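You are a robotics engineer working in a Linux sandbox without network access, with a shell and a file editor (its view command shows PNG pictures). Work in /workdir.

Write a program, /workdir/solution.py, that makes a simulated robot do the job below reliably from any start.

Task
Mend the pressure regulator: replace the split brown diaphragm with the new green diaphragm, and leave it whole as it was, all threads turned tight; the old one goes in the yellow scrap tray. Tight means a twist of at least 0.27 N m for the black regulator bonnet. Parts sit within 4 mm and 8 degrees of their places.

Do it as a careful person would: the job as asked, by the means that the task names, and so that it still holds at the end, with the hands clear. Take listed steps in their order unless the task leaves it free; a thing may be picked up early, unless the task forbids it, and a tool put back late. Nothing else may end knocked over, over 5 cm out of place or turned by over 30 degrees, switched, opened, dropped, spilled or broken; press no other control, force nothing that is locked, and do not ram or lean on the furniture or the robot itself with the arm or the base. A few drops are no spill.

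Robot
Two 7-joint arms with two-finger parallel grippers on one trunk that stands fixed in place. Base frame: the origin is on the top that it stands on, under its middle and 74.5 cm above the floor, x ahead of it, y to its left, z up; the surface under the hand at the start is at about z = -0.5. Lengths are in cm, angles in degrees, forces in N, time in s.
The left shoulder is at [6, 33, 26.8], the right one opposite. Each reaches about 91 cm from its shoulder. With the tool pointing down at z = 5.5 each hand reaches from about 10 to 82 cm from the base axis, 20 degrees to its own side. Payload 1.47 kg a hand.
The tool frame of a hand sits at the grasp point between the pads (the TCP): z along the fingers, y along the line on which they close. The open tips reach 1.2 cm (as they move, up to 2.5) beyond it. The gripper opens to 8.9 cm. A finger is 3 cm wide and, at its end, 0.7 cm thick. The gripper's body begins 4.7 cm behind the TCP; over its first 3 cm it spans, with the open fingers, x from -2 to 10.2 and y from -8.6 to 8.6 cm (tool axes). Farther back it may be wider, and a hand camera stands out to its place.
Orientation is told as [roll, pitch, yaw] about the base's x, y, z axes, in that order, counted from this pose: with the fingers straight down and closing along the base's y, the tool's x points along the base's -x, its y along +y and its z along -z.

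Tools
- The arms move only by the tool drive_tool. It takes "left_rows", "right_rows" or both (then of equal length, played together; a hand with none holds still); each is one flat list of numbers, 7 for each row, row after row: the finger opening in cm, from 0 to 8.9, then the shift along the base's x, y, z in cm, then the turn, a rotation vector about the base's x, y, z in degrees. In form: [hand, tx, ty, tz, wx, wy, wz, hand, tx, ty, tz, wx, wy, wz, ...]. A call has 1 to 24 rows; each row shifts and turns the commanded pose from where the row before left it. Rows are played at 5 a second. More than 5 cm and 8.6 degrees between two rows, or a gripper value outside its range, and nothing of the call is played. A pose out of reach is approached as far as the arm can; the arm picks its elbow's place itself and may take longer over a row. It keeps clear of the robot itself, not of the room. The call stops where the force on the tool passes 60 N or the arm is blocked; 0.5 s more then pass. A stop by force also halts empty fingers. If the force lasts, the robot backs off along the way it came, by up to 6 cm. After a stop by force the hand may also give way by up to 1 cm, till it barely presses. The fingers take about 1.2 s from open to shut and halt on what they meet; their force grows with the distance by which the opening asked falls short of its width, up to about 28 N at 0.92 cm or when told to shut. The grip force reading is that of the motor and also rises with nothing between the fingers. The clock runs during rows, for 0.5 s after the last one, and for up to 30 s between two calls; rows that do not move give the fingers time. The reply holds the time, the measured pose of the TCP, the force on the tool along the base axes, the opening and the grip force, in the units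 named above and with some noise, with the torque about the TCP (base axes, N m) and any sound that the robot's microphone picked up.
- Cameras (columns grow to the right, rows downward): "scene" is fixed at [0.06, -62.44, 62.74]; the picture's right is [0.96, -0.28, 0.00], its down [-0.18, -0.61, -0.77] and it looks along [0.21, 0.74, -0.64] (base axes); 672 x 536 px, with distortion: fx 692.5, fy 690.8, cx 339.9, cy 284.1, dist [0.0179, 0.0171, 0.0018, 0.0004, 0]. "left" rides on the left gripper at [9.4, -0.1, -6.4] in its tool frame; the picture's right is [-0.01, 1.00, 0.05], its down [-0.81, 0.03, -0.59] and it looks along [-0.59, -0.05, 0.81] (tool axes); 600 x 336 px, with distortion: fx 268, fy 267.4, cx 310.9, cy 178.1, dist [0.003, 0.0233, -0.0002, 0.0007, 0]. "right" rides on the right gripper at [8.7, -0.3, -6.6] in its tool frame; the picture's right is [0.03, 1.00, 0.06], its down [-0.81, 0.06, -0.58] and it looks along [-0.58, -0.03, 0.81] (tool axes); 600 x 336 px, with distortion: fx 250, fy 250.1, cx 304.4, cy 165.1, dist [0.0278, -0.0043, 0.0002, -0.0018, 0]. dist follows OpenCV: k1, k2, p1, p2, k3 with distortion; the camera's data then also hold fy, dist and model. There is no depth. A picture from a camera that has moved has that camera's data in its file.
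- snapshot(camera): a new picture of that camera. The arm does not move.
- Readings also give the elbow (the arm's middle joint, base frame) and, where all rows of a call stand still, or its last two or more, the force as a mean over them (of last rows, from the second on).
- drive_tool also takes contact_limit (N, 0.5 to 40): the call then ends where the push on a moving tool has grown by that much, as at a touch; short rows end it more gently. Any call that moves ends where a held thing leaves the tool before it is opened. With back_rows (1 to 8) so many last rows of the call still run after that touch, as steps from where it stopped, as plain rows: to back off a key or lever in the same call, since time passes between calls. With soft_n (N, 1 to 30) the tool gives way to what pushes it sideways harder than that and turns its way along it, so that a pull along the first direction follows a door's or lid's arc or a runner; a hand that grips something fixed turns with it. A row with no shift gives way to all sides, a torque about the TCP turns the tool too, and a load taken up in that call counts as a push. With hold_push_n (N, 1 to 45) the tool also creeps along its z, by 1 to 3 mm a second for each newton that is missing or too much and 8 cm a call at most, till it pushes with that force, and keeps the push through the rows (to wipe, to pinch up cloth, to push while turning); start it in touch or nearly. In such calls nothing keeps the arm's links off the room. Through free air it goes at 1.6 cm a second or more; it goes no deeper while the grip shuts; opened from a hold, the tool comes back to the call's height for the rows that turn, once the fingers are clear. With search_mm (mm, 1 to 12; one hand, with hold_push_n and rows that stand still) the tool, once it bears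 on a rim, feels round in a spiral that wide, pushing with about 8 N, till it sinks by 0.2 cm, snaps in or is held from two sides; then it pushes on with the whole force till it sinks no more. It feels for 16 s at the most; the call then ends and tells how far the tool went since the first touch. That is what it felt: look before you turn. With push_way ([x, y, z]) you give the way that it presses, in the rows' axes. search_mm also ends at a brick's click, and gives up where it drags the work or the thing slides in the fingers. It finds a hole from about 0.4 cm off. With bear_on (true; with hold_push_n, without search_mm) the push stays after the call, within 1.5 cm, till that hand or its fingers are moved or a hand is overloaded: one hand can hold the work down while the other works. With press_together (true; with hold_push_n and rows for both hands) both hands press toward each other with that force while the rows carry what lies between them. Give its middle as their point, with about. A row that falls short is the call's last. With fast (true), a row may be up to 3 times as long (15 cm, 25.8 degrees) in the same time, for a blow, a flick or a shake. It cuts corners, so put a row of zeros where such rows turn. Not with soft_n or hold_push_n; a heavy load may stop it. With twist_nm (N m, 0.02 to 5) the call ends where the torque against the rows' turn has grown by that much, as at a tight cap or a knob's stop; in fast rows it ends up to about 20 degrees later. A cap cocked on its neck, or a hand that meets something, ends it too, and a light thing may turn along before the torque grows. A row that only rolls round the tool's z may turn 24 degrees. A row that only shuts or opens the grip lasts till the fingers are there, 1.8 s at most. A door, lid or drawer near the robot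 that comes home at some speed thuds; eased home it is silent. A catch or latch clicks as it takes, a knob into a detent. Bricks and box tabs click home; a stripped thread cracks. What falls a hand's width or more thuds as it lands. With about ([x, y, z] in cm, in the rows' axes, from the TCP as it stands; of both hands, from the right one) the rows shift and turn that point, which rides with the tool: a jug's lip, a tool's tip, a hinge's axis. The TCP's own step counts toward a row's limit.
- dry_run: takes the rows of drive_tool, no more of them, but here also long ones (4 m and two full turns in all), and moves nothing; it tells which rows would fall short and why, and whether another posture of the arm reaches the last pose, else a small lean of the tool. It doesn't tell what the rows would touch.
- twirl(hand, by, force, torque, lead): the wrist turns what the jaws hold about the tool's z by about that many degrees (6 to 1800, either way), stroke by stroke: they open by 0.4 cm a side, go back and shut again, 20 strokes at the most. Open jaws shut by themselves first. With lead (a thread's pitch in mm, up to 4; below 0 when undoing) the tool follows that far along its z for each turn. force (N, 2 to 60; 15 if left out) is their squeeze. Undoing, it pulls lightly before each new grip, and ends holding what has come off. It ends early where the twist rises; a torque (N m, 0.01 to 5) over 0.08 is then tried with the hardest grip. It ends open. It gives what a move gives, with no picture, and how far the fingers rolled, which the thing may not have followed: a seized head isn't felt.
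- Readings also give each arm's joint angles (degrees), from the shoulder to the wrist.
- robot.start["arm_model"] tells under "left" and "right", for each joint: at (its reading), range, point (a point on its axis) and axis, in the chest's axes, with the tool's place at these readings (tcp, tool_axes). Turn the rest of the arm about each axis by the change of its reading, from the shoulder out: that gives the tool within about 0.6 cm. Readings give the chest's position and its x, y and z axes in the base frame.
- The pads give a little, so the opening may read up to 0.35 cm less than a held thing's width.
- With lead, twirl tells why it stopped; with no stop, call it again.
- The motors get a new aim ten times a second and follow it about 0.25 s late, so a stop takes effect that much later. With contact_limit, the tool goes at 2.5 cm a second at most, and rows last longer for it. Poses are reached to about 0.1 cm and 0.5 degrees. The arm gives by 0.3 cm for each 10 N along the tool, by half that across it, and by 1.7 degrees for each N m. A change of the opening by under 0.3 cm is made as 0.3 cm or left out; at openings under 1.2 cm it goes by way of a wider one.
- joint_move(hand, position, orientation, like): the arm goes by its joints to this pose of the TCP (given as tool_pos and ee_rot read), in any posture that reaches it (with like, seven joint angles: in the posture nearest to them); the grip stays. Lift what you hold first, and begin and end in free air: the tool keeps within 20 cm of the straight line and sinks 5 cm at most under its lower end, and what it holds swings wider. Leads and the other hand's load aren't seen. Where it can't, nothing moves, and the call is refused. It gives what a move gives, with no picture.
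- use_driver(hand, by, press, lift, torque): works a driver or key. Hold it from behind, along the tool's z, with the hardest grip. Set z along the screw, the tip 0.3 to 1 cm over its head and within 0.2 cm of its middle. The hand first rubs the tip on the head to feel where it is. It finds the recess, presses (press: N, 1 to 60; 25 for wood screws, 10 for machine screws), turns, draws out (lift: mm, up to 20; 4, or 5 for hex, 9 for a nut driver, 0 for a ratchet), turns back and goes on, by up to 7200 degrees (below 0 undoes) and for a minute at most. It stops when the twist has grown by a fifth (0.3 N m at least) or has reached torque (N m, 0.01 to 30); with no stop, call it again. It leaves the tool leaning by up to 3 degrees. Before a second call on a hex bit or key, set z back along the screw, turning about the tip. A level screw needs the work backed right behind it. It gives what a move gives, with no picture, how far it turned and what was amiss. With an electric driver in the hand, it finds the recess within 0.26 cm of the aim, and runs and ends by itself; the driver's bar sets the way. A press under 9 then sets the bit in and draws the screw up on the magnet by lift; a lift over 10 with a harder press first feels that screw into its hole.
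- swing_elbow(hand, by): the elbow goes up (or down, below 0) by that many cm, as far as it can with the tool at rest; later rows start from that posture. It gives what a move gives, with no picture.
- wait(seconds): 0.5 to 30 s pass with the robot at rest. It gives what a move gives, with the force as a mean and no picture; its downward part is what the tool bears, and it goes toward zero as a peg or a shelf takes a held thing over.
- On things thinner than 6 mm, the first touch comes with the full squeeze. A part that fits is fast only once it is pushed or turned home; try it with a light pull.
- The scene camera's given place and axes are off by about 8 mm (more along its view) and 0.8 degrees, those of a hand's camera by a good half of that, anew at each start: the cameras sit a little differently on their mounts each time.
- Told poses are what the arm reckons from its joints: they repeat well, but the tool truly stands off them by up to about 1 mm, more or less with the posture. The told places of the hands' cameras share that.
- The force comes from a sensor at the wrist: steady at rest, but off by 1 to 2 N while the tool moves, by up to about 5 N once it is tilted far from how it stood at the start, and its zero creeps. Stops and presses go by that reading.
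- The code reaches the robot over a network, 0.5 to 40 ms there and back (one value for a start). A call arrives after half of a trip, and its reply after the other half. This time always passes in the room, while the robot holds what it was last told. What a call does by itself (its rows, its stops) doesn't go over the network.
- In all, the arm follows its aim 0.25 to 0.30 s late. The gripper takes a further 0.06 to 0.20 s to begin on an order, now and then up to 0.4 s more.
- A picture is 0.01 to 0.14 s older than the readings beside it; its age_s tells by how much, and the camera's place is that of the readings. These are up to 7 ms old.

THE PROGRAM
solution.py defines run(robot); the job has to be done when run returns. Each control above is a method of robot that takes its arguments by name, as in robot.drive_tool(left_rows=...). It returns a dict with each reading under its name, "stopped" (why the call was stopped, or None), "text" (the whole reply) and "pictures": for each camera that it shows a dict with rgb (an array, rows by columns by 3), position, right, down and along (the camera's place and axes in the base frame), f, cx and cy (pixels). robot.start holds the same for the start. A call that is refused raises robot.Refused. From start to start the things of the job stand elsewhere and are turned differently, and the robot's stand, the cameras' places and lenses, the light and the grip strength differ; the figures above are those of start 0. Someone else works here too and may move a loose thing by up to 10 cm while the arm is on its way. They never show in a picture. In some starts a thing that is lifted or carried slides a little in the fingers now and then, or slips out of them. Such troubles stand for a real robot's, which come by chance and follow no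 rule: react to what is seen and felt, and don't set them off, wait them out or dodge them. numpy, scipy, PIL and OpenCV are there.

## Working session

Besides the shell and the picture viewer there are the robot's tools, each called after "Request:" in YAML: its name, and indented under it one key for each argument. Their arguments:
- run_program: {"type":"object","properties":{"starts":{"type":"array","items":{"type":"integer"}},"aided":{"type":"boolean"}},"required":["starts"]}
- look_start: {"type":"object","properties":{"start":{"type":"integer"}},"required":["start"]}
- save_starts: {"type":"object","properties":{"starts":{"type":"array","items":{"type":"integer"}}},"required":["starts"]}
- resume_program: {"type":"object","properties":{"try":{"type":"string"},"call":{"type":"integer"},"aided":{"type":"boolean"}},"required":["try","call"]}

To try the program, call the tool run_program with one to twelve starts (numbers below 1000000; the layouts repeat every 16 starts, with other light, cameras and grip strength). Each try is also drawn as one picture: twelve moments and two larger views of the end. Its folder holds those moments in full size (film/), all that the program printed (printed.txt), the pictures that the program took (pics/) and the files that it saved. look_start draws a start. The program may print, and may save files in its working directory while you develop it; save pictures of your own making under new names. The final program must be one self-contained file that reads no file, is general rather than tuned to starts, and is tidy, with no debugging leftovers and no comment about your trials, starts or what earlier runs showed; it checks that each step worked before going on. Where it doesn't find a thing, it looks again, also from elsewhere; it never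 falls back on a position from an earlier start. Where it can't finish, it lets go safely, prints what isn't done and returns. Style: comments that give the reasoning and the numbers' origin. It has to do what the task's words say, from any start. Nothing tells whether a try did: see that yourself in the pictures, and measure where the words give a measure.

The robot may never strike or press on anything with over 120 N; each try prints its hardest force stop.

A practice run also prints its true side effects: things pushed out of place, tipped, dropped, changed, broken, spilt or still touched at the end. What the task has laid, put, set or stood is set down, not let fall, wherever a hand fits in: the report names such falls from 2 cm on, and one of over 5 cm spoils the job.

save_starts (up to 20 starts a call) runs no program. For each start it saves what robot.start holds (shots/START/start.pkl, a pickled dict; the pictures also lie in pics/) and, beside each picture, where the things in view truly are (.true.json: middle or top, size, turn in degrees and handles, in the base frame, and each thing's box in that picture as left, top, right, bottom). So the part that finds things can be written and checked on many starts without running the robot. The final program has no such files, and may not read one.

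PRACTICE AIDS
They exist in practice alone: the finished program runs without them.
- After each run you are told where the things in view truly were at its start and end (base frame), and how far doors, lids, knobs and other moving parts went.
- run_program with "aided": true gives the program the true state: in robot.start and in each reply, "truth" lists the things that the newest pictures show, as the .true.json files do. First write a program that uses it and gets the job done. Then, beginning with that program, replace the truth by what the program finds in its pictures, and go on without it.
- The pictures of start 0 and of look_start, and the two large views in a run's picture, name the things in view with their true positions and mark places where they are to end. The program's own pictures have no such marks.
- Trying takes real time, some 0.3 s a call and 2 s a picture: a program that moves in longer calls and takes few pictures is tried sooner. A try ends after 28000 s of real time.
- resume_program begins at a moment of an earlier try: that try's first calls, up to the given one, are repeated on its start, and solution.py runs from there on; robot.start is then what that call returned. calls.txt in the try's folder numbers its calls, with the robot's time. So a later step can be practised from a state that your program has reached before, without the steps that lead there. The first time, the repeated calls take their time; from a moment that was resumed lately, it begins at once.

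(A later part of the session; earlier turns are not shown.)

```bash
            surface = part.surface(grasp.held)
            for pitch in np.linspace(0, stance.pitch, 4):
                hang = max(hang, -stance._replace(pitch=pitch).rotation.apply(surface)[:, 2].min())
        return stance.at_height(max(self.bench.ceiling(part) + hang, stance.position[2]))

    def route(self, goal, opening):
        """Stances that lead up, across and over the goal, or None if the way is not free or
        the goal is out of reach. The hand turns upright, at whichever end there is room."""
        arm, room = self.arm, self.bench.gauge(self.held and self.held[0])
        start, end = self.over(arm.stance, arm.opening), self.over(goal, opening)
        for extra, twist in product((0, 6, 14), (arm.twist(goal), arm.twist(start))):
            level = max(start.position[2], end.position[2]) + extra
            first, last = start.at_height(level), end.at_height(level)
            route = [first, first._replace(pitch=0), arm.stance_at(first.position, twist),
                     arm.stance_at(last.position, twist), last._replace(pitch=0), last, end]
            way = [stance for a, b in zip(route, route[1:]) for stance in arm.way(a, b, 3, 20)]
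            if room(way, opening) > min(0, room([start], opening) - 0.1):
                return route if arm.reaches(route + [goal]) else None
        return None

    def go_over(self, goal, opening):
        arm = self.arm
        route = self.route(goal, opening)
        if not route:
            raise Snag("there is no free way")
        if route[0].position[2] > arm.stance.position[2] + 0.2:
            arm.move(route[0], 1.5)
        arm.opening = opening
        for stance in route[1:]:
            if len(arm.way(arm.stance, stance, 0.2, 1)) > 2:
                arm.move(stance)
        if not self.held and abs(arm.gap - opening) > 0.3:
            arm.set_opening(opening)

    # ---- finding parts

    def grasps(self, part):
        """(merit, grasp) for the ways to take a part as it lies, room aside.

        The fingers always close level and across the part's axis. A part that has fallen
        over is taken with the hand pitched one way, to be stood up by pitching it the other."""
        arm, (foot, axis) = self.arm, part.pose
        fallen = tilt(axis) > 50
        width, lowest, highest = part.grips[-1 if fallen else 0]
        if tilt(axis) < 5:
            options = [(part.pose, arm.stance_at(foot, twist).yaw, pitch)
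                       for twist in TWISTS for pitch in (0, -15, 15, -30, 30)]
        elif not fallen:
            options = [(part.pose, heading(axis) + turn, max(sign * tilt(axis) * share, LOWEST_PITCH))
                       for turn, sign in ((0, 1), (180, -1)) for share in (1, 0.5, 0)]
        else:
            ends = [part.pose] + [Pose(foot + part.height * axis, -axis)] * bool(part.bore)
            options = [(pose, heading(pose.axis) + turn, pitch) for pose in ends for turn, pitch in (
                (180, max(HIGHEST_PITCH - tilt(pose.axis), LOWEST_PITCH)), (180, 0), (0, 30), (0, 0))]
        for pose, yaw, pitch in options:
            stance = Stance(np.zeros(3), yaw, pitch)
            into_hand = stance.rotation.inv()
            lean = tilt(into_hand.apply(pose.axis))
            point = pose.foot + pose.axis * (lowest + highest) / 2
            # A pitched finger's square end has a low corner, 1.5 cm from its middle. The
            # point is taken nearer to that corner where the corner would meet the ground.
            floor = part.surface(pose)[:, 2].min() + (0.1 if fallen else min(lowest, 0.4))
            for aside in (0, 0.25, 0.5, 0.75, 1):
                depth = (point[2] - floor - (1.5 - aside) * sin(abs(pitch))) / cos(pitch)
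                if depth > 0.29:
                    break
            depth = min(depth, 1.0 if fallen else (highest - lowest) / 2)
            inside = np.array([aside * np.sign(pitch), 0, depth - fingertip(width)])
            stance = stance.shifted(point - stance.rotation.apply(inside))
            if depth > 0.1 and TWISTS[0] - 5 < arm.twist(stance) < TWISTS[-1] + 5:
                held = Pose(into_hand.apply(pose.foot - stance.position), into_hand.apply(pose.axis))
                merit = -lean / 10 - abs(arm.twist(stance) - EASY_TWIST) / 400
                yield merit, Grasp(stance, width, width + 1.6, held)
                yield merit - 1, Grasp(stance, width, width + 0.7, held)

    def best_grasp(self, part):
        room = self.bench.gauge(part)
        rated = [(merit, room([grasp.stance, grasp.stance.shifted(3 * UP)], grasp.opening), grasp)
                 for merit, grasp in self.grasps(part)]
        rated.sort(key=lambda entry: -entry[0] - min(entry[1], 1.5) - 20 * min(entry[1], 0))
        for _, spare, grasp in rated:
            if spare > -0.3 and self.route(grasp.stance, grasp.opening):
                return grasp
        raise Snag(f"the hand cannot get at the {part.name}")

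    def look_at(self, point, opening=5.5):
        """Two pictures from over a point, a quarter turn apart or as near to that as there is
        room for. From the ceiling the camera sees what lies under the fingers."""
        arm, room = self.arm, self.bench.gauge()
        for extra, inward in ((0, 0), (4, 0), (4, 5), (10, 5)):
            place = point + inward * direction(heading(self.bench.origin - point))
            place = self.over(Stance(place, 0), opening).position + extra * UP
            free = [t for t in TWISTS if room([arm.stance_at(place, t)], opening) > 0.5]
            pairs = sorted((pair for pair in product(free, free) if 60 <= abs(pair[0] - pair[1]) <= 180),
                           key=lambda pair: abs(pair[0] - arm.twist(arm.stance))
                           + 2 * abs(pair[1] - EASY_TWIST) + 4 * abs(abs(pair[0] - pair[1]) - 105))
            for pair in pairs[:1]:
                stances = [arm.stance_at(place, twist) for twist in pair]
                if all(self.route(stance, opening) for stance in stances):
                    return [self.look_from(stance, opening) for stance in stances]
        return []

    def look_from(self, stance, opening):
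        self.go_over(stance, opening)
        return self.arm.look()

    def inspect(self, part, pose):
        """Measure the part at close range, if it is in or near this pose."""
        views = self.look_at(part.middle(pose))
        if not views:
            return False
        match, fitted = part.refine(part.slide(pose, views, 1.5)[1], views, tilting=True)
        if match < GOOD_MATCH + 0.05:
            match, fitted = part.fit_any_way_up(pose.foot + pose.axis * part.patch_height, views)
        if tilt(fitted.axis) < 5:  # it stands flat, and its place is surer for knowing that
            match, fitted = part.refine(part.around(part.middle(fitted), UP), views)
        if match < GOOD_MATCH or not self.possible(part, fitted):
            return False
        part.pose = fitted
        return True

    def possible(self, part, pose):
        """Not in the table, not in the air and not where another part is."""
        bench, middle = self.bench, part.middle(pose)
        lowest = part.surface(pose)[:, 2].min() - bench.table
        others = [np.linalg.norm(other.middle() - middle) for other in bench.parts
                  if other is not part and not bench.on_regulator(other)]
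        return -0.6 < lowest < (12 if apart(middle, bench.origin) < 7 else 2.5) and min(others + [9]) > 1

    def search(self, part):
        """Look for a part that is not where it was: from all round that place, then from all
        round the regulator, then over the whole table."""
        arm, bench = self.arm, self.bench

        def round_about(point):
            for twist in (45, 135, 225, 315):
                yield arm.stance_at(at_height(point, bench.table + 20), twist, pitch=10)

        wide = (arm.stance_at((x, bench.origin[1] + y, HIGH), 35, pitch=30)
                for x, y in ((25, 20), (42, 20), (42, 0), (25, 0), (25, -25), (42, -25)))
        for stances in (round_about(part.middle()), round_about(bench.origin), wide):
            views = [self.look_from(s, WIDE_OPEN) for s in stances if self.route(s, WIDE_OPEN)]
            fits = []
            for _, point in part.leads(views, bench.table + np.arange(0.5, 13), 1)[:25]:
                seeing = sorted((view for view in views if view.shows(point, 10)),
                                key=lambda view: -view.sample(np.float32(cv2.blur(
                                    np.float32(view.mask(part.colour)), (25, 25))), point[None])[0])
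                guess = part.around(point, UP)
                if len(seeing) > 1 and len(fits) < 8 and (
                        point[2] < bench.table + part.height + 1.5 or apart(point, bench.origin) < 7):
                    fits.append(part.fit_any_way_up(point, seeing[:2]))
            fits = [fit for fit in fits if fit[0] > 0.15 and self.possible(part, fit[1])]
            for _, pose in sorted(fits, key=lambda fit: -fit[0])[:3]:
                if self.inspect(part, pose):
                    return
        raise Snag(f"the {part.name} was not found")

    def find(self, part):
        if not self.inspect(part, part.pose):
            self.search(part)

    def find_tray(self):
        """Look at the tray anew, since it is loose: from over it, then from higher up."""
        arm, bench = self.arm, self.bench
        for height, twist in product((22, HIGH), (EASY_TWIST, 180, 300)):
            stance = arm.stance_at(bench.tray.middle + height * UP, twist, pitch=15)
            if self.route(stance, arm.opening):
                tray = find_tray([self.look_from(stance, arm.opening)], bench.table)
                if tray:
                    bench.tray = tray
                    return
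        raise Snag("the tray was not found")

    # ---- handling parts

    def take(self, part):
        """Grip a part where it was just seen."""
        arm = self.arm
        grasp = self.best_grasp(part)
        self.go_over(grasp.stance, grasp.opening)
        for rise in (part.height * 0.6 + 1.2, 0):  # the tips just above it, then round it
            arm.move(grasp.stance.shifted(rise * UP), 0.5, contact_limit=5)
            view = arm.look()
            match, pose = part.refine(part.slide(part.pose, [view], 0.4)[1], [view], np.eye(3)[:2])
            if match < 0.6 * GOOD_MATCH or apart(pose.foot, part.pose.foot) > 0.3:
                raise Snag(f"the {part.name} has moved")
        arm.settle(grasp.stance)
        arm.set_opening(0)
        if abs(arm.gap - grasp.width) > 0.45:  # the pads give by up to 0.35
            arm.set_opening(grasp.opening)
            raise Snag(f"the fingers missed the {part.name}")
        self.held = part, grasp

    def carried_pose(self):
        stance, held = self.arm.stance, self.held[1].held
        return Pose(stance.position + stance.rotation.apply(held.foot), stance.rotation.apply(held.axis))

    def standing(self, place, twist):
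        """The stance in which the held part stands on this place, as upright as can be."""
        part, grasp = self.held
        axis = grasp.held.axis
        stance = self.arm.stance_at(place, twist, np.clip(-heading((axis[2], axis[0])),
                                                          LOWEST_PITCH, HIGHEST_PITCH))
        lowest = stance.rotation.apply(part.surface(grasp.held))[:, 2].min()
        corner = -fingertip(grasp.width) * cos(stance.pitch) - 1.5 * sin(abs(stance.pitch))
        return stance.shifted(-at_height(stance.rotation.apply(grasp.held.foot), min(lowest, corner)))

    def check_hold(self):
        """Make sure that the part is still held, and see how far it has slid down."""
        part, grasp = self.held
        if self.arm.gap < grasp.width - 0.45:
            raise Snag(f"the {part.name} slipped")
        view, (foot, axis) = self.arm.look(), self.carried_pose()
        slid = max(np.arange(-0.1, 2.5, 0.04),
                   key=lambda slid: part.match(Pose(foot - slid * UP, axis), view) - 0.03 * slid)
        if slid > 0.15:
            foot = grasp.held.foot - self.arm.stance.rotation.inv().apply(slid * UP)
            self.held = part, grasp._replace(held=Pose(foot, grasp.held.axis))

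    def release(self):
        """Open the fingers and note where that leaves the part."""
        part, grasp = self.held
        part.pose = self.carried_pose()
        self.held = None
        self.arm.set_opening(grasp.width + 1.4)

    def set_down(self, places):
        """Stand the held part on the first of these places that the hand has room at."""
        arm, (part, grasp) = self.arm, self.held
        room = self.bench.gauge(part)
        options = [(k * 0.02 + abs(twist - EASY_TWIST) / 400
                    - min(room([self.standing(place, twist)], grasp.width + 1.6), 1.5), k, twist)
                   for k, place in enumerate(places) for twist in TWISTS[::2]]
        for _, k, twist in sorted(options)[:60]:
            if self.route(self.standing(places[k], twist), grasp.width):
                break
        else:
            raise Snag(f"there is no room to set the {part.name} down")
        self.carry_over(places[k], twist)
        stance = self.standing(places[k], twist)
        arm.move(stance.shifted(1.5 * UP), 0.5, contact_limit=5)
        if not arm.touch(stance.shifted(-1.5 * UP)) or arm.gap < grasp.width - 0.45:
            raise Snag(f"the {part.name} did not come down as expected")
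        self.release()

    def carry_over(self, place, twist):
        self.go_over(self.standing(place, twist), 0)
        self.check_hold()

    def park(self):
        spots = self.bench.free_spots(self.held[0])
        self.set_down([spot for spot in spots if comfort(spot, self.arm.side) > 8][:60])

    def lower_home(self, play):
        """Lower the held part onto the stack till it is within `play` of its seat. The fits
        are closer than a millimetre, so where it lands high the hand feels round for the way
        in, first along the pads, the one way in which the fingers do not centre a part."""
        arm, (part, grasp) = self.arm, self.held
        home = self.bench.home(part).foot
        self.carry_over(home, EASY_TWIST)
        seated = self.standing(home, EASY_TWIST)
        tops = [other.pose.foot[2] + other.height for other in self.bench.parts
                if other is not part and self.bench.on_regulator(other)]
        arm.move(seated.shifted((max(tops + [home[2]]) - home[2] + 0.9) * UP), 0.5, contact_limit=5)
        offsets = [(0, 0)] + list(product((0.08, 0.16), (0, 180, 90, 270, 45, 225, 135, 315)))
        for radius, angle in offsets + [(0.26, 0), (0.26, 180)]:
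            aim = seated.shifted(radius * direction(seated.yaw + angle))
            arm.settle(aim.at_height(arm.stance.position[2]))
            arm.touch(aim.shifted(-0.6 * UP))
            if arm.gap < grasp.width - 0.45:
                raise Snag(f"the {part.name} slipped")
            if arm.stance.position[2] < seated.position[2] + play:
                return
            arm.move(arm.stance.shifted(0.3 * UP))
        raise Snag(f"the {part.name} does not go in")

    # ---- the bonnet's thread

    def regrip_bonnet(self, way):
        """Take a fresh grip, with a whole stroke ahead: way is 1 to undo, -1 to do up."""
        arm, (bonnet, grasp) = self.arm, self.held
        arm.set_opening(grasp.width + 1)
        start = 180 + way * arm.sign * STROKE / 2
        turn = arm.sign * (arm.twist(arm.stance) - start)
        if abs(turn) > 5:
            arm.roll(turn)
        arm.settle(arm.stance_at(at_height(self.bench.origin, arm.stance.position[2]), start))
        arm.set_opening(0)
        if abs(arm.gap - grasp.width) > 0.45:
            raise Snag(f"the fingers missed the {bonnet.name}")

    def unscrew(self):
        """Undo the gripped bonnet. Its thread has under three turns of 1.5 mm. A lift of 2 mm
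        before each stroke keeps a light pull on it, so that it rises clear at the thread's
        end; 2 mm more would pull with over 6 N if the thread still held."""
        arm = self.arm
        self.tight = False
        for _ in range(10):
            self.regrip_bonnet(1)
            arm.nudge(up=0.2)
            arm.roll(STROKE, twist_nm=1.2)
            arm.nudge(up=0.2)
            if arm.force[2] > -2.6:
                return
            arm.nudge(up=-0.3)
        self.release()
        raise Snag("the bonnet does not come off")

    def screw_on(self):
        """Run the bonnet down its thread under a light push, then tighten it in small steps.
        The twist rises slowly over the last 15 degrees and jumps when the bonnet is home,
        so the hand stops at that jump, at half as much again as is asked."""
        arm = self.arm
        for stroke in range(12):
            arm.nudge(up=-0.2)
            end = 180 + arm.sign * STROKE / 2
            turn = arm.sign * (arm.twist(arm.stance) - end)
            snug = turn < -5 and arm.roll(turn, 16, twist_nm=0.15)
            if not snug:
                arm.nudge(up=0.1)
            self.regrip_bonnet(-1)
            if snug:
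                break
        arm.nudge()
        zero, twist = arm.torque[2], 0
        for _ in range(40):
            arm.nudge(turn=-1.5)
            twist = arm.torque[2] - zero
            if twist > 1.6 * TIGHT:
                break
        self.tight = twist > 1.15 * TIGHT

    # ---- the steps

    def take_off(self, part):
        self.take(part)
        if part is self.bench.parts[-1] and tilt(part.pose.axis) < 10:
            self.unscrew()
        self.park()

    def scrap(self, part):
        self.take(part)
        self.find_tray()
        self.set_down([self.bench.tray.middle])

    def put_on(self, part):
        self.take(part)
        if tilt(self.held[1].held.axis) > 1 or tilt(part.pose.axis) > 1:
            self.park()  # only a straight grip on a standing part is exact enough
            return
        if part is self.bench.parts[-1]:
            self.lower_home(1.3)  # it lands on its thread up to 1.15 cm above its seat
            self.screw_on()
        else:
            self.lower_home(0.17)
        self.release()

    def undone(self):
        """The parts that are not yet where they are to end, in the order of work."""
        bench = self.bench
        old, *rest = bench.parts
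        return [old] * (not bench.in_tray(old)) + [
            part for part in rest if not bench.at_home(part) or part is rest[-1] and not self.tight]

    def next_step(self):
        """The first part that is not in its place is next, once all that belongs above it
        is off the regulator."""
        parts = self.bench.parts
        for part in self.undone()[:1]:
            for other in parts[:parts.index(part):-1]:
                if self.bench.on_regulator(other):
                    return self.take_off, other
            if part is parts[0]:
                return self.scrap, part
            return self.take_off if self.bench.on_regulator(part) else self.put_on, part
        return None, parts[0]

    def free_hand(self):
        """After a snag, set down whatever the fingers still hold, and rise."""
        arm = self.arm
        if self.held and arm.gap > 0.3:
            self.held = self.held[0], self.held[1]._replace(width=float(arm.gap))
            self.park()
        elif self.held:
            part = self.held[0]
            self.release()
            part.pose = Pose(at_height(part.pose.foot, self.bench.table), UP)
        arm.move(self.over(arm.stance, arm.opening), 1.5)

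    def mend(self):
        """Work step by step. Every part is looked at right before it is handled and right
        after it has been put in its place, and only what is seen counts as done."""
        bench, snags = self.bench, 0
        to_check, seen = [], None
        for _ in range(150):
            step, part = self.next_step()
            try:
                self.free_hand()
                if to_check or part is not seen:
                    seen = (to_check + [part])[0]
                    self.find(seen)
                    to_check = to_check[1:]
                elif step:
                    seen, to_check = None, [part]
                    step(part)
                    if step == self.take_off:
                        to_check = []
                else:
                    return
            except Snag as snag:
                print(f"Trying again: {snag}")
                snags, seen = snags + 1, None
                if snags > ALLOWED_SNAGS:
                    raise
                to_check += [p for p in bench.parts if bench.at_home(p) and p not in to_check][-1:]
        raise Snag("the work makes no headway")

    def withdraw(self):
        self.free_hand()
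        self.go_over(self.arm.stance_at(self.bench.origin + 28 * UP, EASY_TWIST), WIDE_OPEN)


def run(robot):
    job = Job(robot)
    try:
        job.set_up()
        job.mend()
        print("The regulator is mended and the old diaphragm is in the tray.")
    except (Snag, robot.Refused) as trouble:
        left = [part.name for part in job.undone()] if job.bench else list(FORMS)
        print(f"Stopped: {trouble}. Not in place or not tight: {', '.join(left)}.")
    try:
        if job.bench:
            job.withdraw()
    except (Snag, robot.Refused) as trouble:
        print(f"The hand could not be drawn back: {trouble}.")
E
cat > debug.py <<'E'


# ======== development wrapper
import pickle, traceback, time as _time, functools, builtins
np.set_printoptions(precision=2,suppress=True,linewidth=200)
_SHOTS=[];_T={};_ST=dict(t=0,calls=0,depth=0,job=None,stack=[],dry=0)
_KEYS={'bonnet':'bonnet','cap':'adjusting cap','spring seat':'spring seat','bearing':'bearing','spring':'range spring','slip ring':'slip ring','old diaphragm':'brown','new diaphragm':'green dia','tray':'tray','leaflet':'leaflet'}
def _log(*a):
    with open('log.txt','a') as f: f.write('%6.1f #%d '%(_ST['t'],_ST['calls'])+' '*len(_ST['stack'])+' '.join(map(_fmt,a))+'\n')
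def _fmt(x):
    if isinstance(x,Part): return '<%s>'%x.name
    if isinstance(x,Pose): return 'Pose(%s t%.0f h%.0f)'%(x.foot,tilt(x.axis),heading(x.axis))
    if isinstance(x,Stance): return 'St(%s y%.0f p%.0f)'%x
    if isinstance(x,View): return 'V%d'%getattr(x,'n',-1)
    if isinstance(x,(float,np.floating)): return '%.2f'%x
    if isinstance(x,(tuple,list)): return '('+' '.join(map(_fmt,x[:6]))+')'
    if isinstance(x,np.ndarray) and x.size>9: return 'arr'
    return str(x).replace('\n','')[:160]
def print(*a): builtins.print(*[str(x)[:110] for x in a]);_log('PRINT',*a)
class _Proxy:
    def __init__(s,r): s._r=r;s.start=r.start;s.Refused=r.Refused
    def __getattr__(s,n):
        def f(**kw):
            _ST['calls']+=1
            if n=='drive_tool': _inject(s,kw)
            try: rep=getattr(s._r,n)(**kw)
            except s._r.Refused as e: _log('REFUSED',n,e);raise
            _ST['t']=rep.get('time',_ST['t'])
            for t in rep.get('truth') or []:
                for k,m in _KEYS.items():
                    if m in t['name'] and 'centre' in t: _T[k]=t
            if n=='dry_run':
                _ST['dry']+=1
                if 'short' in rep['text']: _log('dry',rep['text'][20:])
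            for ln in rep['text'].split('\n'):
                if ln.startswith('heard') or (ln.startswith('stopped') and 'as was asked' not in ln and 'amount asked' not in ln): _log('>',ln)
            if n=='snapshot':
                _SHOTS.append(dict(tag='/'.join(_ST['stack']),cam=kw['camera'],pic=rep['pictures'][kw['camera']],T=dict(_T),t=_ST['t']))
            return rep
        return f
def _inject(robot,kw): pass
def _wrap(cls,name,enter=False,after=None):
    g=getattr(cls,name)
    @functools.wraps(g)
    def f(self,*a,**k):
        if enter:_log(name,*a)
        _ST['stack'].append(name+''.join(':'+x.name for x in a if isinstance(x,Part)))
        try: r=g(self,*a,**k)
        finally: _ST['stack'].pop()
        if after:
            m=after(self,r,*a)
            if m is not None:_log(name,'=>',*m)
        return r
    setattr(cls,name,f)
def _truth(p):
    t=_T.get(p.name);return ('true',np.array(t['centre']),t['foot_top_z'][0],t['tilt']) if t else ()
def _after_look(arm,v):
    v.n=len(_SHOTS)-1;_SHOTS[-1].update(err=arm.camera_error.copy(),white=arm.white,stance=tuple(arm.stance),gap=float(arm.gap))
_wrap(Arm,'look',after=_after_look)
_wrap(Arm,'touch',after=lambda a,r,g:(r,a.stance,'goal',g.position,'F',a.force,'gap',a.gap,'J',a.joints.round()))
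_wrap(Arm,'swing_to',after=lambda a,r,g:(a.side,a.stance,a.joints.round()))
_wrap(Arm,'nudge',after=lambda a,r:(a.stance,a.force,a.torque[2]))
_wrap(Part,'refine',after=lambda p,r,pose,views,*a:None if 'fit_any_way_up' in _ST['stack'] else (p,r,views,*_truth(p)))
_wrap(Part,'fit_any_way_up',after=lambda p,r,pt,views:(p,pt,r,views))
for _n in ('take_off','scrap','put_on','search','park','unscrew','screw_on','withdraw'): _wrap(Job,_n,True)
_wrap(Job,'survey',after=lambda j,r:r[2:])
_wrap(Job,'calibrate',after=lambda j,r,p:(j.arm.side,len(r[0]),r[1],j.arm.camera_error))
_wrap(Job,'set_up',after=lambda j,r:(_ST.update(job=j),j.bench.origin,'scale %.3f'%j.bench.scale))
_wrap(Job,'inspect',after=lambda j,r,p,pose:(p,r,p.pose,'moved',p.pose.foot-pose.foot,'HOME' if j.bench.on_regulator(p) else 'off',p.pose.foot-j.bench.home(p).foot if j.bench.on_regulator(p) else p.pose.foot[2]-j.bench.table))
_wrap(Job,'best_grasp',after=lambda j,r,p:(r,))
_wrap(Job,'take',after=lambda j,r,p:(p,'gap',j.arm.gap,'w',j.held[1].width,'F',j.arm.force,j.arm.joints.round()))
_wrap(Job,'check_hold',after=lambda j,r:(j.held[0],j.held[1].held,j.carried_pose(),*_truth(j.held[0])))
_wrap(Job,'lower_home',after=lambda j,r,*a:(j.held[0],'miss',j.carried_pose().foot-j.bench.home(j.held[0]).foot))
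_wrap(Job,'find_tray',after=lambda j,r:j.bench.tray)
_run=run
def run(robot):
    t0=_time.process_time()
    try: _run(_Proxy(robot))
    except Exception: builtins.print(traceback.format_exc()[-500:]);_log('EXC');open('log.txt','a').write(traceback.format_exc())
    finally:
        pickle.dump(_SHOTS,open('shots.pkl','wb'));_log('END cpu',_time.process_time()-t0,'pics',len(_SHOTS),'dry',_ST['dry'])
E
cat > build.sh <<'E'
cat c1_see.py c2_arm.py c3_job.py > core.py
cat core.py "$@" > solution.py
python -c "import solution"
E
sh build.sh debug.py; wc -l core.py; df -h /workdir | tail -1; du -sh runs
```

```text
1310 core.py
/dev/vda        252G  2.6G   79G   4% /
1.1G	runs
```

```bash
cd /workdir && wc -l c?_*.py
```

```text
  393 c1_see.py
  177 c2_arm.py
  740 c3_job.py
 1310 total
```

Request:
run_program:
  starts: [0,8]
  aided: true

```text
start 0: the program ran to its end; ended at 635 s after 552 calls; force stops 0; side effects: none; picture: runs/016_start0/film.png
truly, at the start (base frame, cm): black regulator bonnet middle [29.2, 6.2, 7.9], turned -89.0 degrees; red adjusting cap middle [29.2, 6.2, 11.5], turned -89.0 degrees; yellow scrap tray top [27.6, -7.2, -0.1], turned -18.0 degrees; regulator leaflet middle [52.1, 1.2, 12.8], turned -86.0 degrees; yellow scrap tray middle [27.6, -7.2, 0.7], turned -18.0 degrees; red hose plug middle [31.1, 47.6, 0.2], turned -55.0 degrees; red air hose middle [20.6, 44.8, -0.1]
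truly, at the end (base frame, cm): new green diaphragm middle [29.3, 6.2, 5.6], turned -117.0 degrees; black regulator bonnet middle [29.2, 6.2, 7.9], turned 146.0 degrees; red adjusting cap middle [29.2, 6.2, 11.5], turned 146.0 degrees; split brown diaphragm middle [27.8, -7.3, 0.7], turned -98.0 degrees; yellow scrap tray top [27.6, -7.2, -0.1], turned -18.0 degrees; regulator leaflet middle [52.1, 1.2, 12.8], turned -86.0 degrees; yellow scrap tray middle [27.6, -7.2, 0.7], turned -18.0 degrees
Trying again: there is no free way
The regulator is mended and the old diaphragm is in the tray.

start 8: the program ran to its end; ended at 945 s after 906 calls; force stops 0; side effects: none; picture: runs/016_start8/film.png
truly, at the start (base frame, cm): new green diaphragm middle [1.0, 14.0, 0.7], turned 177.0 degrees; black regulator bonnet middle [26.5, 6.5, 9.0], turned -95.0 degrees; red adjusting cap middle [26.5, 6.5, 12.9], turned -95.0 degrees; yellow scrap tray top [26.3, -10.6, 0.3], turned 24.0 degrees; regulator leaflet middle [51.1, 2.4, 13.0], turned -97.0 degrees; yellow scrap tray middle [26.3, -10.6, 0.9], turned 24.0 degrees
truly, at the end (base frame, cm): new green diaphragm middle [26.5, 6.5, 6.5], turned -131.0 degrees; white slip ring middle [26.5, 6.4, 6.4], turned -97.0 degrees; yellow range spring middle [26.4, 6.5, 7.8], turned -8.0 degrees; brass spring seat middle [26.5, 6.5, 10.9], turned -96.0 degrees; thrust bearing middle [26.5, 6.5, 10.9], turned -96.0 degrees; black regulator bonnet middle [12.0, 11.1, 3.9], turned 122.0 degrees; red adjusting cap middle [12.0, 11.1, 7.8], turned 122.0 degrees; split brown diaphragm middle [26.3, -10.6, 1.1], turned -146.0 degrees; yellow scrap tray top [26.3, -10.6, 0.3], turned 24.0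 degrees; regulator leaflet middle [51.1, 2.1, 13.0], turned -97.0 degrees; yellow scrap tray middle [26.3, -10.6, 0.9], turned 24.0 degrees
Trying again: stopped in row 4 (left hand): the held thing left the tool; the commanded pose is now the measur
Trying again: the spring has moved
Trying again: stopped in row 7 (left hand): the force on the tool changed by as much as was asked; the command
Trying again: stopped in row 7 (left hand): the force on the tool changed by as much as was asked; the command
Trying again: there is no free way
Trying again: there is no free way
Trying again: there is no free way
Trying again: there is no free way
Trying again: there is no free way
Trying again: there is no free way
Trying again: there is no free way
Trying again: there is no free way
Trying again: there is no free way
Trying again: there is no free way
Trying again: there is no free way
Stopped: there is no free way. Not in place or not tight: bonnet.
```

```bash
cd /workdir; grep -v -E "nudge" runs/016_start0/log.txt | cut -c1-190 | grep -v refine | head -120
```

```text
   3.1 #3   swing_to => left St([34.01 33.04 39.99] y35 p-0) [   0.  -36.   -0.  120.   -0.   95. -145.]
   5.0 #4   swing_to => right St([ 33.97 -33.04  39.92] y-35 p0) [   0.  -36.   -0.  120.   -0.   96. -145.]
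  22.4 #20  survey => [29.3   6.37 11.  ] ([27.77 -6.93 -0.1 ] 71.57 [4.27 5.3 ]) [15.17  2.34 -0.5 ]
  25.4 #21  swing_to => left St([-7.67 70.56 51.99] y-160 p-0) [-106.   -3.   -4.   70.   -0.  112.  -90.]
  31.0 #23   swing_to => right St([29.31  6.26 36.86] y-0 p0) [  58.   -4.    1.   98.    0.   86. -120.]
  49.8 #39  calibrate => right 8 [29.25  6.21 12.33] [-0.01 -0.07 -0.16  0.24  0.19  0.21]
  69.2 #48  touch => True St([30.04 22.95  1.95] y7 p-0) goal [30.   23.   -0.07] F [ 0.1 -0.2  0.7] gap 0.0 J [  52.   43.   18.   93.  -16.   46. -110.]
  69.2 #48 set_up => None [29.25  6.21 -0.48] scale 0.999
  81.9 #59 inspect => <bonnet> True Pose([29.24  6.22  4.22] t0 h0) moved [-0.    0.01 -0.  ] HOME [-0.    0.01 -0.  ]
  82.8 #60 take_off <bonnet>
  82.8 #61   best_grasp => (St([29.24  6.22 10.55] y-1 p0) 3.50 5.10 Pose([ 0.    0.   -6.33] t0 h0))
  92.3 #71  take => <bonnet> gap 3.51 w 3.50 F [0.  0.5 0.2] [  53.    7.    6.  130.   -1.   42. -119.]
  92.3 #71  unscrew
 156.4 #116  park
 160.6 #121   check_hold => <bonnet> Pose([ 0.    0.   -6.33] t0 h0) Pose([29.96 23.08 13.15] t0 h-173) true [30.  23.1 16.9] 13.20 0
 170.6 #124   touch => True St([29.95 23.05  5.76] y7 p-0) goal [30.   23.    4.36] F [0.3 0.5 0.5] gap 3.51 J [  64.   38.    3.   92.   -3.   50. -118.]
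 182.6 #135 inspect => <spring seat> True Pose([29.27  6.21  7.87] t0 h0) moved [ 0.03  0.   -0.04] HOME [ 0.03  0.   -0.04]
 183.5 #136 take_off <spring seat>
 183.5 #137   best_grasp => (St([29.27  6.21 11.07] y-1 p0) 2.24 3.84 Pose([ 0.   0.  -3.2] t0 h0))
 192.9 #148  take => <spring seat> gap 2.24 w 2.24 F [ 0.   0.2 -0.1] [  76.    8.  -17.  129.    3.   44. -122.]
 192.9 #148  park
 195.9 #153   check_hold => <spring seat> Pose([ 0.   0.  -3.2] t0 h0) Pose([17.95 11.02 10.15] t0 h15) true [17.9 11.  11.9] 10.20 1
 203.5 #155   touch => True St([17.96 11.05  2.66] y15 p-0) goal [18.   11.    1.22] F [0.  0.1 0.2] gap 2.24 J [  82.   18.   -7.  132.    4.   30. -123.]
 216.5 #167 inspect => <spring> True Pose([29.26  6.23  5.09] t0 h0) moved [ 0.02  0.01 -0.08] HOME [ 0.02  0.01 -0.08]
 217.4 #168 take_off <spring>
 217.4 #169   best_grasp => (St([29.26  6.23  9.24] y-1 p0) 1.92 3.52 Pose([ 0.    0.   -4.15] t0 h0))
 226.4 #180  take => <spring> gap 1.92 w 1.92 F [-0.1 -0.2  0.3] [  64.    9.   -5.  130.    1.   40. -120.]
 226.4 #180  park
 229.1 #185   check_hold => <spring> Pose([ 0.    0.   -4.15] t0 h0) Pose([37.93  6.94  9.42] t0 h-8) true [37.9  6.9 11.2] 9.50 1
 236.7 #187   touch => True St([38.    7.04  3.57] y-9 p-0) goal [38.    7.    2.17] F [0.  0.2 0.3] gap 1.92 J [  62.   25.  -11.  118.    7.   37. -124.]
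 248.9 #199 inspect => <slip ring> True Pose([29.23  6.16  5.06] t0 h0) moved [-0.02 -0.06  0.04] HOME [-0.02 -0.06  0.04]
 249.8 #200 take_off <slip ring>
 249.8 #201   best_grasp => (St([29.23  6.16  7.88] y-1 p0) 3.68 5.28 Pose([ 0.    0.   -2.82] t0 h0))
 258.1 #211  take => <slip ring> gap 3.68 w 3.68 F [-0.2 -0.1  0. ] [  73.   11.  -14.  130.    5.   39. -123.]
 258.1 #211  park
 261.0 #216   check_hold => <slip ring> Pose([ 0.    0.   -2.82] t0 h0) Pose([38.07 -1.05  9.58] t0 h165) true [38. -1. 10.] 9.40 1
 268.2 #218   touch => True St([38.06 -0.97  2.4 ] y-15 p0) goal [38.   -1.    0.84] F [-0.1 -0.1  0.4] gap 3.68 J [  64.   19.  -18.  132.   12.   30. -129.]
 280.0 #229 inspect => <old diaphragm> True Pose([29.24  6.16  4.83] t0 h0) moved [-0.01 -0.06  0.01] HOME [-0.01 -0.06  0.01]
 280.9 #230 scrap <old diaphragm>
 280.9 #231   best_grasp => (St([29.24  6.16  7.91] y-1 p0) 1.10 2.70 Pose([ 0.    0.   -3.09] t0 h0))
 291.9 #243  take => <old diaphragm> gap 1.12 w 1.10 F [ 0.  -0.2 -0.2] [  74.   11.  -14.  131.    4.   38. -123.]
 297.5 #249  find_tray => [27.75 -7.25 -0.08] 71.57 [4.11 5.38]
 301.1 #255  check_hold => <old diaphragm> Pose([ 0.    0.   -3.09] t0 h0) Pose([27.73 -7.31  9.51] t0 h-10) true [27.8 -7.3 10.2] 9.40 0
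 308.4 #257  touch => True St([27.75 -7.27  3.09] y-10 p0) goal [27.75 -7.25  1.51] F [-0.1 -0.2  0.3] gap 1.12 J [  68.    0.  -19.  156.    0.   24. -120.]
 319.4 #268 inspect => <old diaphragm> True Pose([27.77 -7.28 -0.08] t0 h0) moved [ 0.02 -0.01 -0.08] off 0.39
 325.3 #275 PRINT Trying again: there is no free way
 333.3 #288 inspect => <new diaphragm> True Pose([14.77  1.91 -0.49] t0 h0) moved [-0.4  -0.44 -0.01] off -0.01
 334.2 #289 put_on <new diaphragm>
 334.2 #290   best_grasp => (St([14.77  1.91  2.6 ] y-44 p0) 1.10 2.70 Pose([ 0.    0.   -3.09] t0 h0))
 348.5 #303  take => <new diaphragm> gap 1.08 w 1.10 F [-0.3 -0.1  0. ] [ 68.   5.   8. 152.  -1.  24. -59.]
 354.9 #308   check_hold => <new diaphragm> Pose([ 0.    0.   -3.09] t0 h0) Pose([29.2   6.29  9.55] t0 h-1) true [29.3  6.3 10.3] 9.50 0
 362.8 #314   touch => True St([29.2   6.19  7.92] y-0 p-0) goal [29.25  6.21  7.31] F [-0.2  0.1  0.4] gap 1.08 J [  59.   11.    0.  131.   -1.   38. -120.]
 362.8 #314  lower_home => <new diaphragm> miss [-0.03 -0.02  0.01]
 373.4 #325 inspect => <new diaphragm> True Pose([29.32  6.17  4.8 ] t0 h0) moved [ 0.1  -0.02 -0.03] HOME [ 0.07 -0.04 -0.02]
 382.9 #335 inspect => <slip ring> True Pose([38.01 -0.96 -0.5 ] t0 h0) moved [-0.04  0.01 -0.08] off -0.02
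 383.9 #336 put_on <slip ring>
 383.9 #337   best_grasp => (St([38.01 -0.96  2.32] y-15 p0) 3.68 5.28 Pose([ 0.    0.   -2.82] t0 h0))
 394.1 #347  take => <slip ring> gap 3.68 w 3.68 F [-0.5 -0.1  0.3] [  50.   18.   -5.  133.    3.   29. -122.]
 398.4 #351   check_hold => <slip ring> Pose([ 0.    0.   -2.82] t0 h0) Pose([29.4   6.18  9.54] t0 h179) true [29.5  6.2 10.1] 9.60 0
 405.9 #354   touch => True St([29.29  6.2   7.8 ] y-1 p-0) goal [29.25  6.21  7.24] F [-0.6 -0.1  0.1] gap 3.68 J [  55.   11.    4.  131.   -2.   38. -119.]
 405.9 #354  lower_home => <slip ring> miss [ 0.05 -0.01 -0.04]
 415.3 #364 inspect => <slip ring> True Pose([29.33  6.22  5.07] t0 h0) moved [0.03 0.02 0.09] HOME [0.09 0.01 0.05]
 424.4 #374 inspect => <spring> True Pose([37.98  7.01 -0.51] t0 h0) moved [-0.05 -0.03  0.07] off -0.03
 425.4 #375 put_on <spring>
 425.4 #376   best_grasp => (St([37.98  7.01  3.64] y-9 p0) 1.92 3.52 Pose([ 0.    0.   -4.15] t0 h0))
 434.6 #385  take => <spring> gap 1.92 w 1.92 F [ 0.3 -0.1  0.3] [  39.   25.   13.  119.   -9.   37. -114.]
 437.8 #389   check_hold => <spring> Pose([ 0.    0.   -4.15] t0 h0) Pose([29.27  6.24  9.52] t0 h-1) true [29.2  6.3 11.2] 9.50 1
 446.4 #395   touch => True St([29.29  6.2   9.25] y-0 p0) goal [29.25  6.21  8.72] F [-0.1 -0.2  0.4] gap 1.92 J [  39.   10.   20.  130.   -5.   41. -117.]
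 446.4 #395  lower_home => <spring> miss [ 0.02 -0.01 -0.07]
 456.9 #406 inspect => <spring> True Pose([29.21  6.22  5.12] t0 h0) moved [-0.05  0.02  0.02] HOME [-0.03  0.01 -0.05]
 466.4 #416 inspect => <spring seat> True Pose([17.93 11.04 -0.56] t0 h0) moved [-0.04 -0.02 -0.02] off -0.08
 467.3 #417 put_on <spring seat>
 467.3 #418   best_grasp => (St([17.93 11.04  2.64] y15 p0) 2.24 3.84 Pose([ 0.   0.  -3.2] t0 h0))
 476.2 #426  take => <spring seat> gap 2.2 w 2.24 F [ 0.2 -0.2  0.3] [  49.   20.   25.  131.  -16.   31. -108.]
 480.0 #430   check_hold => <spring seat> Pose([ 0.   0.  -3.2] t0 h0) Pose([29.31  6.24 10.12] t0 h180) true [29.3  6.2 11.9] 10.20 0
 486.0 #434   touch => True St([29.27  6.18 11.04] y-1 p0) goal [29.25  6.21 10.51] F [0.2 0.3 0.2] gap 2.2 J [  36.    8.   24.  130.   -4.   43. -117.]
 486.0 #434  lower_home => <spring seat> miss [ 0.02 -0.03 -0.07]
 496.4 #445 inspect => <spring seat> True Pose([29.28  6.19  7.86] t0 h0) moved [0.02 0.01 0.02] HOME [ 0.04 -0.02 -0.06]
 506.1 #455 inspect => <bonnet> True Pose([29.97 23.05 -0.43] t0 h0) moved [ 0.   -0.    0.15] off 0.05
 507.1 #456 put_on <bonnet>
 507.1 #457   best_grasp => (St([29.97 23.05  5.91] y7 p0) 3.50 5.10 Pose([ 0.    0.   -6.33] t0 h0))
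 518.6 #468  take => <bonnet> gap 3.51 w 3.50 F [-0.2  0.  -0.3] [  39.   45.   36.   90.  -31.   56. -102.]
 523.0 #472   check_hold => <bonnet> Pose([ 0.    0.   -6.33] t0 h0) Pose([29.19  6.19 13.  ] t0 h179) true [29.1  6.2 16.7] 12.90 1
 540.1 #480   touch => True St([29.29  6.22 11.03] y-0 p-0) goal [29.25  6.21  9.95] F [ 0.5  0.5 -0.1] gap 3.51 J [  15.   10.   45.  130.  -10.   44. -113.]
 540.1 #480  lower_home => <bonnet> miss [0.07 0.01 0.48]
 540.1 #480  screw_on
 618.6 #536 inspect => <bonnet> True Pose([29.25  6.22  4.2 ] t0 h0) moved [-0.05  0.04 -0.14] HOME [ 0.01  0.01 -0.02]
 629.3 #547 inspect => <old diaphragm> True Pose([27.81 -7.31 -0.11] t0 h0) moved [ 0.04 -0.03 -0.03] off 0.37
 630.3 #548 PRINT The regulator is mended and the old diaphragm is in the tray.
 630.3 #548 withdraw
 634.9 #552 END cpu 9.60 pics 82 dry 113
```

```bash
cd /workdir && grep -B4 -A2 "PRINT Try" runs/016_start0/log.txt | cut -c1-260; echo; grep -E "PRINT|  >| > |dry |swing|search|touch|take =>|fit_any" runs/016_start8/log.txt | cut -c1-215 | head -52
```

```text
 308.4 #257  touch => True St([27.75 -7.27  3.09] y-10 p0) goal [27.75 -7.25  1.51] F [-0.1 -0.2  0.3] gap 1.12 J [  68.    0.  -19.  156.    0.   24. -120.]
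 319.4 #268  refine => <old diaphragm> (0.66 Pose([27.77 -7.28 -0.08] t1 h164)) (V42 V43) true [27.8 -7.3  0.7] -0.10 0
 319.4 #268  refine => <old diaphragm> (0.66 Pose([27.77 -7.28 -0.08] t0 h0)) (V42 V43) true [27.8 -7.3  0.7] -0.10 0
 319.4 #268 inspect => <old diaphragm> True Pose([27.77 -7.28 -0.08] t0 h0) moved [ 0.02 -0.01 -0.08] off 0.39
 325.3 #275 PRINT Trying again: there is no free way
 333.3 #288  refine => <new diaphragm> (0.68 Pose([14.78  1.9  -0.49] t3 h145)) (V45 V46) true [14.7  1.9  0.3] -0.50 0
 333.3 #288  refine => <new diaphragm> (0.68 Pose([14.77  1.91 -0.49] t0 h0)) (V45 V46) true [14.7  1.9  0.3] -0.50 0

   3.4 #3   swing_to => left St([34.   33.02 39.97] y35 p0) [   0.  -36.   -0.  120.    0.   96. -145.]
   5.2 #4   swing_to => right St([ 33.94 -33.04  40.02] y-35 p0) [   0.  -36.   -0.  120.   -0.   96. -145.]
  26.2 #21  swing_to => right St([ -7.68 -70.58  51.99] y160 p0) [-103.   -3.   -7.   70.   -0.  113.  -90.]
  30.1 #23   swing_to => left St([26.79  6.62 37.01] y8 p-0) [  52.  -27.    0.  119.   -0.   88. -120.]
  68.1 #47  touch => True St([12.05 10.91  2.34] y-14 p-0) goal [12.   11.   -0.07] F [-0.2  0.2  0.4] gap 0.0 J [  79.  -18.   -6.  177.   -6.   21. -116.]
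  90.7 #70  take => <bonnet> gap 3.72 w 3.79 F [ 0.1 -0.4  0.1] [  67.  -16.  -15.  153.   -6.   42. -116.]
 181.7 #132   touch => True St([11.99 11.03  6.36] y-15 p-0) goal [12.   11.    5.04] F [-0.2  0.1  0.3] gap 3.72 J [  84.  -32.  -14.  176.  -12.   36. -112.]
 202.5 #154  take => <spring seat> gap 2.4 w 2.42 F [-0.3  0.  -0.1] [  75.  -18.  -24.  153.  -10.   44. -113.]
 213.6 #161   touch => True St([36.03  2.89  3.05] y15 p-0) goal [36.    3.    1.66] F [ 0.3 -0.2  0.3] gap 2.4 J [  73.   15.  -27.  138.   13.   29. -130.]
 236.6 #187  take => <spring> gap 2.05 w 2.08 F [ 0.1 -0.4 -0.1] [  93.  -18.  -42.  154.  -18.   41. -106.]
 247.5 #194   touch => True St([38.01 15.04  4.2 ] y31 p-0) goal [38.  15.   2.7] F [0.  0.7 0.5] gap 2.05 J [  90.    5.  -59.  150.    9.   28. -126.]
 268.3 #218  take => <slip ring> gap 3.85 w 3.98 F [ 0.  -0.3  0.1] [  97.  -15.  -47.  154.  -18.   38. -106.]
 279.9 #225   touch => True St([25.95 21.02  2.33] y29 p0) goal [26.  21.   1.7] F [ 0.   0.  -0.1] gap 3.85 J [ 71. -24. -55. 174. -45.  28. -92.]
 303.8 #250  take => <old diaphragm> gap 1.21 w 1.19 F [ 0.5 -0.9 -0.3] [  80.  -13.  -30.  155.  -11.   36. -112.]
 321.6 #264  touch => True St([ 26.38 -10.61   3.92] y-35 p0) goal [ 26.3  -10.6    1.95] F [ 0.  -0.4  0.1] gap 1.12 J [  86.   21.  -21.  125.   13.   36. -159.]
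 359.8 #301  take => <new diaphragm> gap 1.21 w 1.19 F [ 0.2 -0.3 -0.3] [142. -43. -60. 179. -60.  44. -84.]
 372.2 #311   touch => True St([26.58  6.46  8.85] y8 p0) goal [26.52  6.5   8.19] F [0.6 0.3 0.2] gap 1.21 J [130. -50. -78. 150. -59.  61. -77.]
 404.1 #344  take => <slip ring> gap 3.85 w 3.98 F [0.1 0.  0. ] [ 93. -70. -85. 170. -81.  71. -69.]
 416.7 #354   touch => True St([26.5   6.43  8.79] y8 p0) goal [26.52  6.5   8.09] F [-0.3  0.3  0.1] gap 3.85 J [132. -58. -79. 149. -64.  68. -73.]
 448.2 #388  take => <spring> gap 2.05 w 2.08 F [ 0.5 -0.1  0.5] [120. -61. -92. 144. -73.  66. -70.]
 451.6 #391   > heard: thud
 451.6 #391   > stopped in row 4 (left hand): the held thing left the tool; the commanded pose is now the measured one
 451.6 #391 PRINT Trying again: stopped in row 4 (left hand): the held thing left the tool; the commanded pose is now the measured one
 461.7 #402  fit_any_way_up => <spring> [30.63  9.47  1.65] (0.00 Pose([30.52  9.99  0.47] t21 h-53)) (V62 V63)
 461.7 #402 search <spring>
 482.1 #427  fit_any_way_up => <spring> [38.9  14.94  0.41] (0.61 Pose([40.34 15.54  0.95] t89 h-154)) (V66 V67)
 528.1 #467 PRINT Trying again: the spring has moved
 538.9 #479  fit_any_way_up => <spring> [38.76 14.81  1.05] (0.00 Pose([39.68 15.12  1.73] t14 h125)) (V75 V76)
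 538.9 #479 search <spring>
 558.6 #503  fit_any_way_up => <spring> [42.68 23.77  1.41] (0.53 Pose([42.21 25.52  0.75] t88 h-75)) (V79 V80)
 558.6 #503  fit_any_way_up => <spring> [23.05  6.25  0.41] (0.26 Pose([25.86  5.8   5.83] t42 h21)) (V78 V79)
 558.6 #503  fit_any_way_up => <spring> [22.34 -8.58  2.41] (0.00 Pose([ 21.53 -12.38  -1.42] t10 h57)) (V80 V79)
 605.4 #546 PRINT Trying again: stopped in row 7 (left hand): the force on the tool changed by as much as was asked; the commanded pose now lies on the row's line, as far along a
 649.7 #588 PRINT Trying again: stopped in row 7 (left hand): the force on the tool changed by as much as was asked; the commanded pose now lies on the row's line, as far along a
 696.9 #636  take => <spring> gap 2.05 w 2.08 F [-0.8 -1.   2.4] [  87.  -58. -107.  151.  -65.   28.  -39.]
 714.2 #646   touch => True St([27.69 20.86  4.43] y32 p-35) goal [27.71 20.83  2.88] F [ 0.  -0.5 -0.1] gap 2.0 J [ 90. -23. -43. 173. -77.  52. -34.]
 740.2 #673  take => <spring> gap 2.0 w 2.08 F [-0.4 -0.2 -0.3] [ 88. -48. -75. 168. -66.  52. -75.]
 752.7 #683   touch => True St([26.48  6.45 10.34] y8 p0) goal [26.52  6.5   9.71] F [-0.1  0.   0. ] gap 2.0 J [121. -36. -70. 151. -44.  52. -87.]
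 783.9 #716  take => <spring seat> gap 2.35 w 2.42 F [-0.5 -0.2 -0.3] [  98.   21.  -50.  137.   30.   33. -142.]
 794.3 #723   touch => True St([26.53  6.49 12.17] y7 p-0) goal [26.52  6.5  11.65] F [-0.1 -0.3 -0.2] gap 2.35 J [102. -26. -51. 152. -27.  48. -99.]
 811.2 #741 PRINT Trying again: there is no free way
 823.6 #757 PRINT Trying again: there is no free way
 836.1 #773 PRINT Trying again: there is no free way
 848.6 #789 PRINT Trying again: there is no free way
 860.8 #805 PRINT Trying again: there is no free way
 873.4 #821 PRINT Trying again: there is no free way
 886.0 #837 PRINT Trying again: there is no free way
 898.4 #853 PRINT Trying again: there is no free way
 911.0 #869 PRINT Trying again: there is no free way
 923.4 #885 PRINT Trying again: there is no free way
 935.8 #901 PRINT Trying again: there is no free way
 935.8 #901 PRINT Stopped: there is no free way. Not in place or not tight: bonnet.
```

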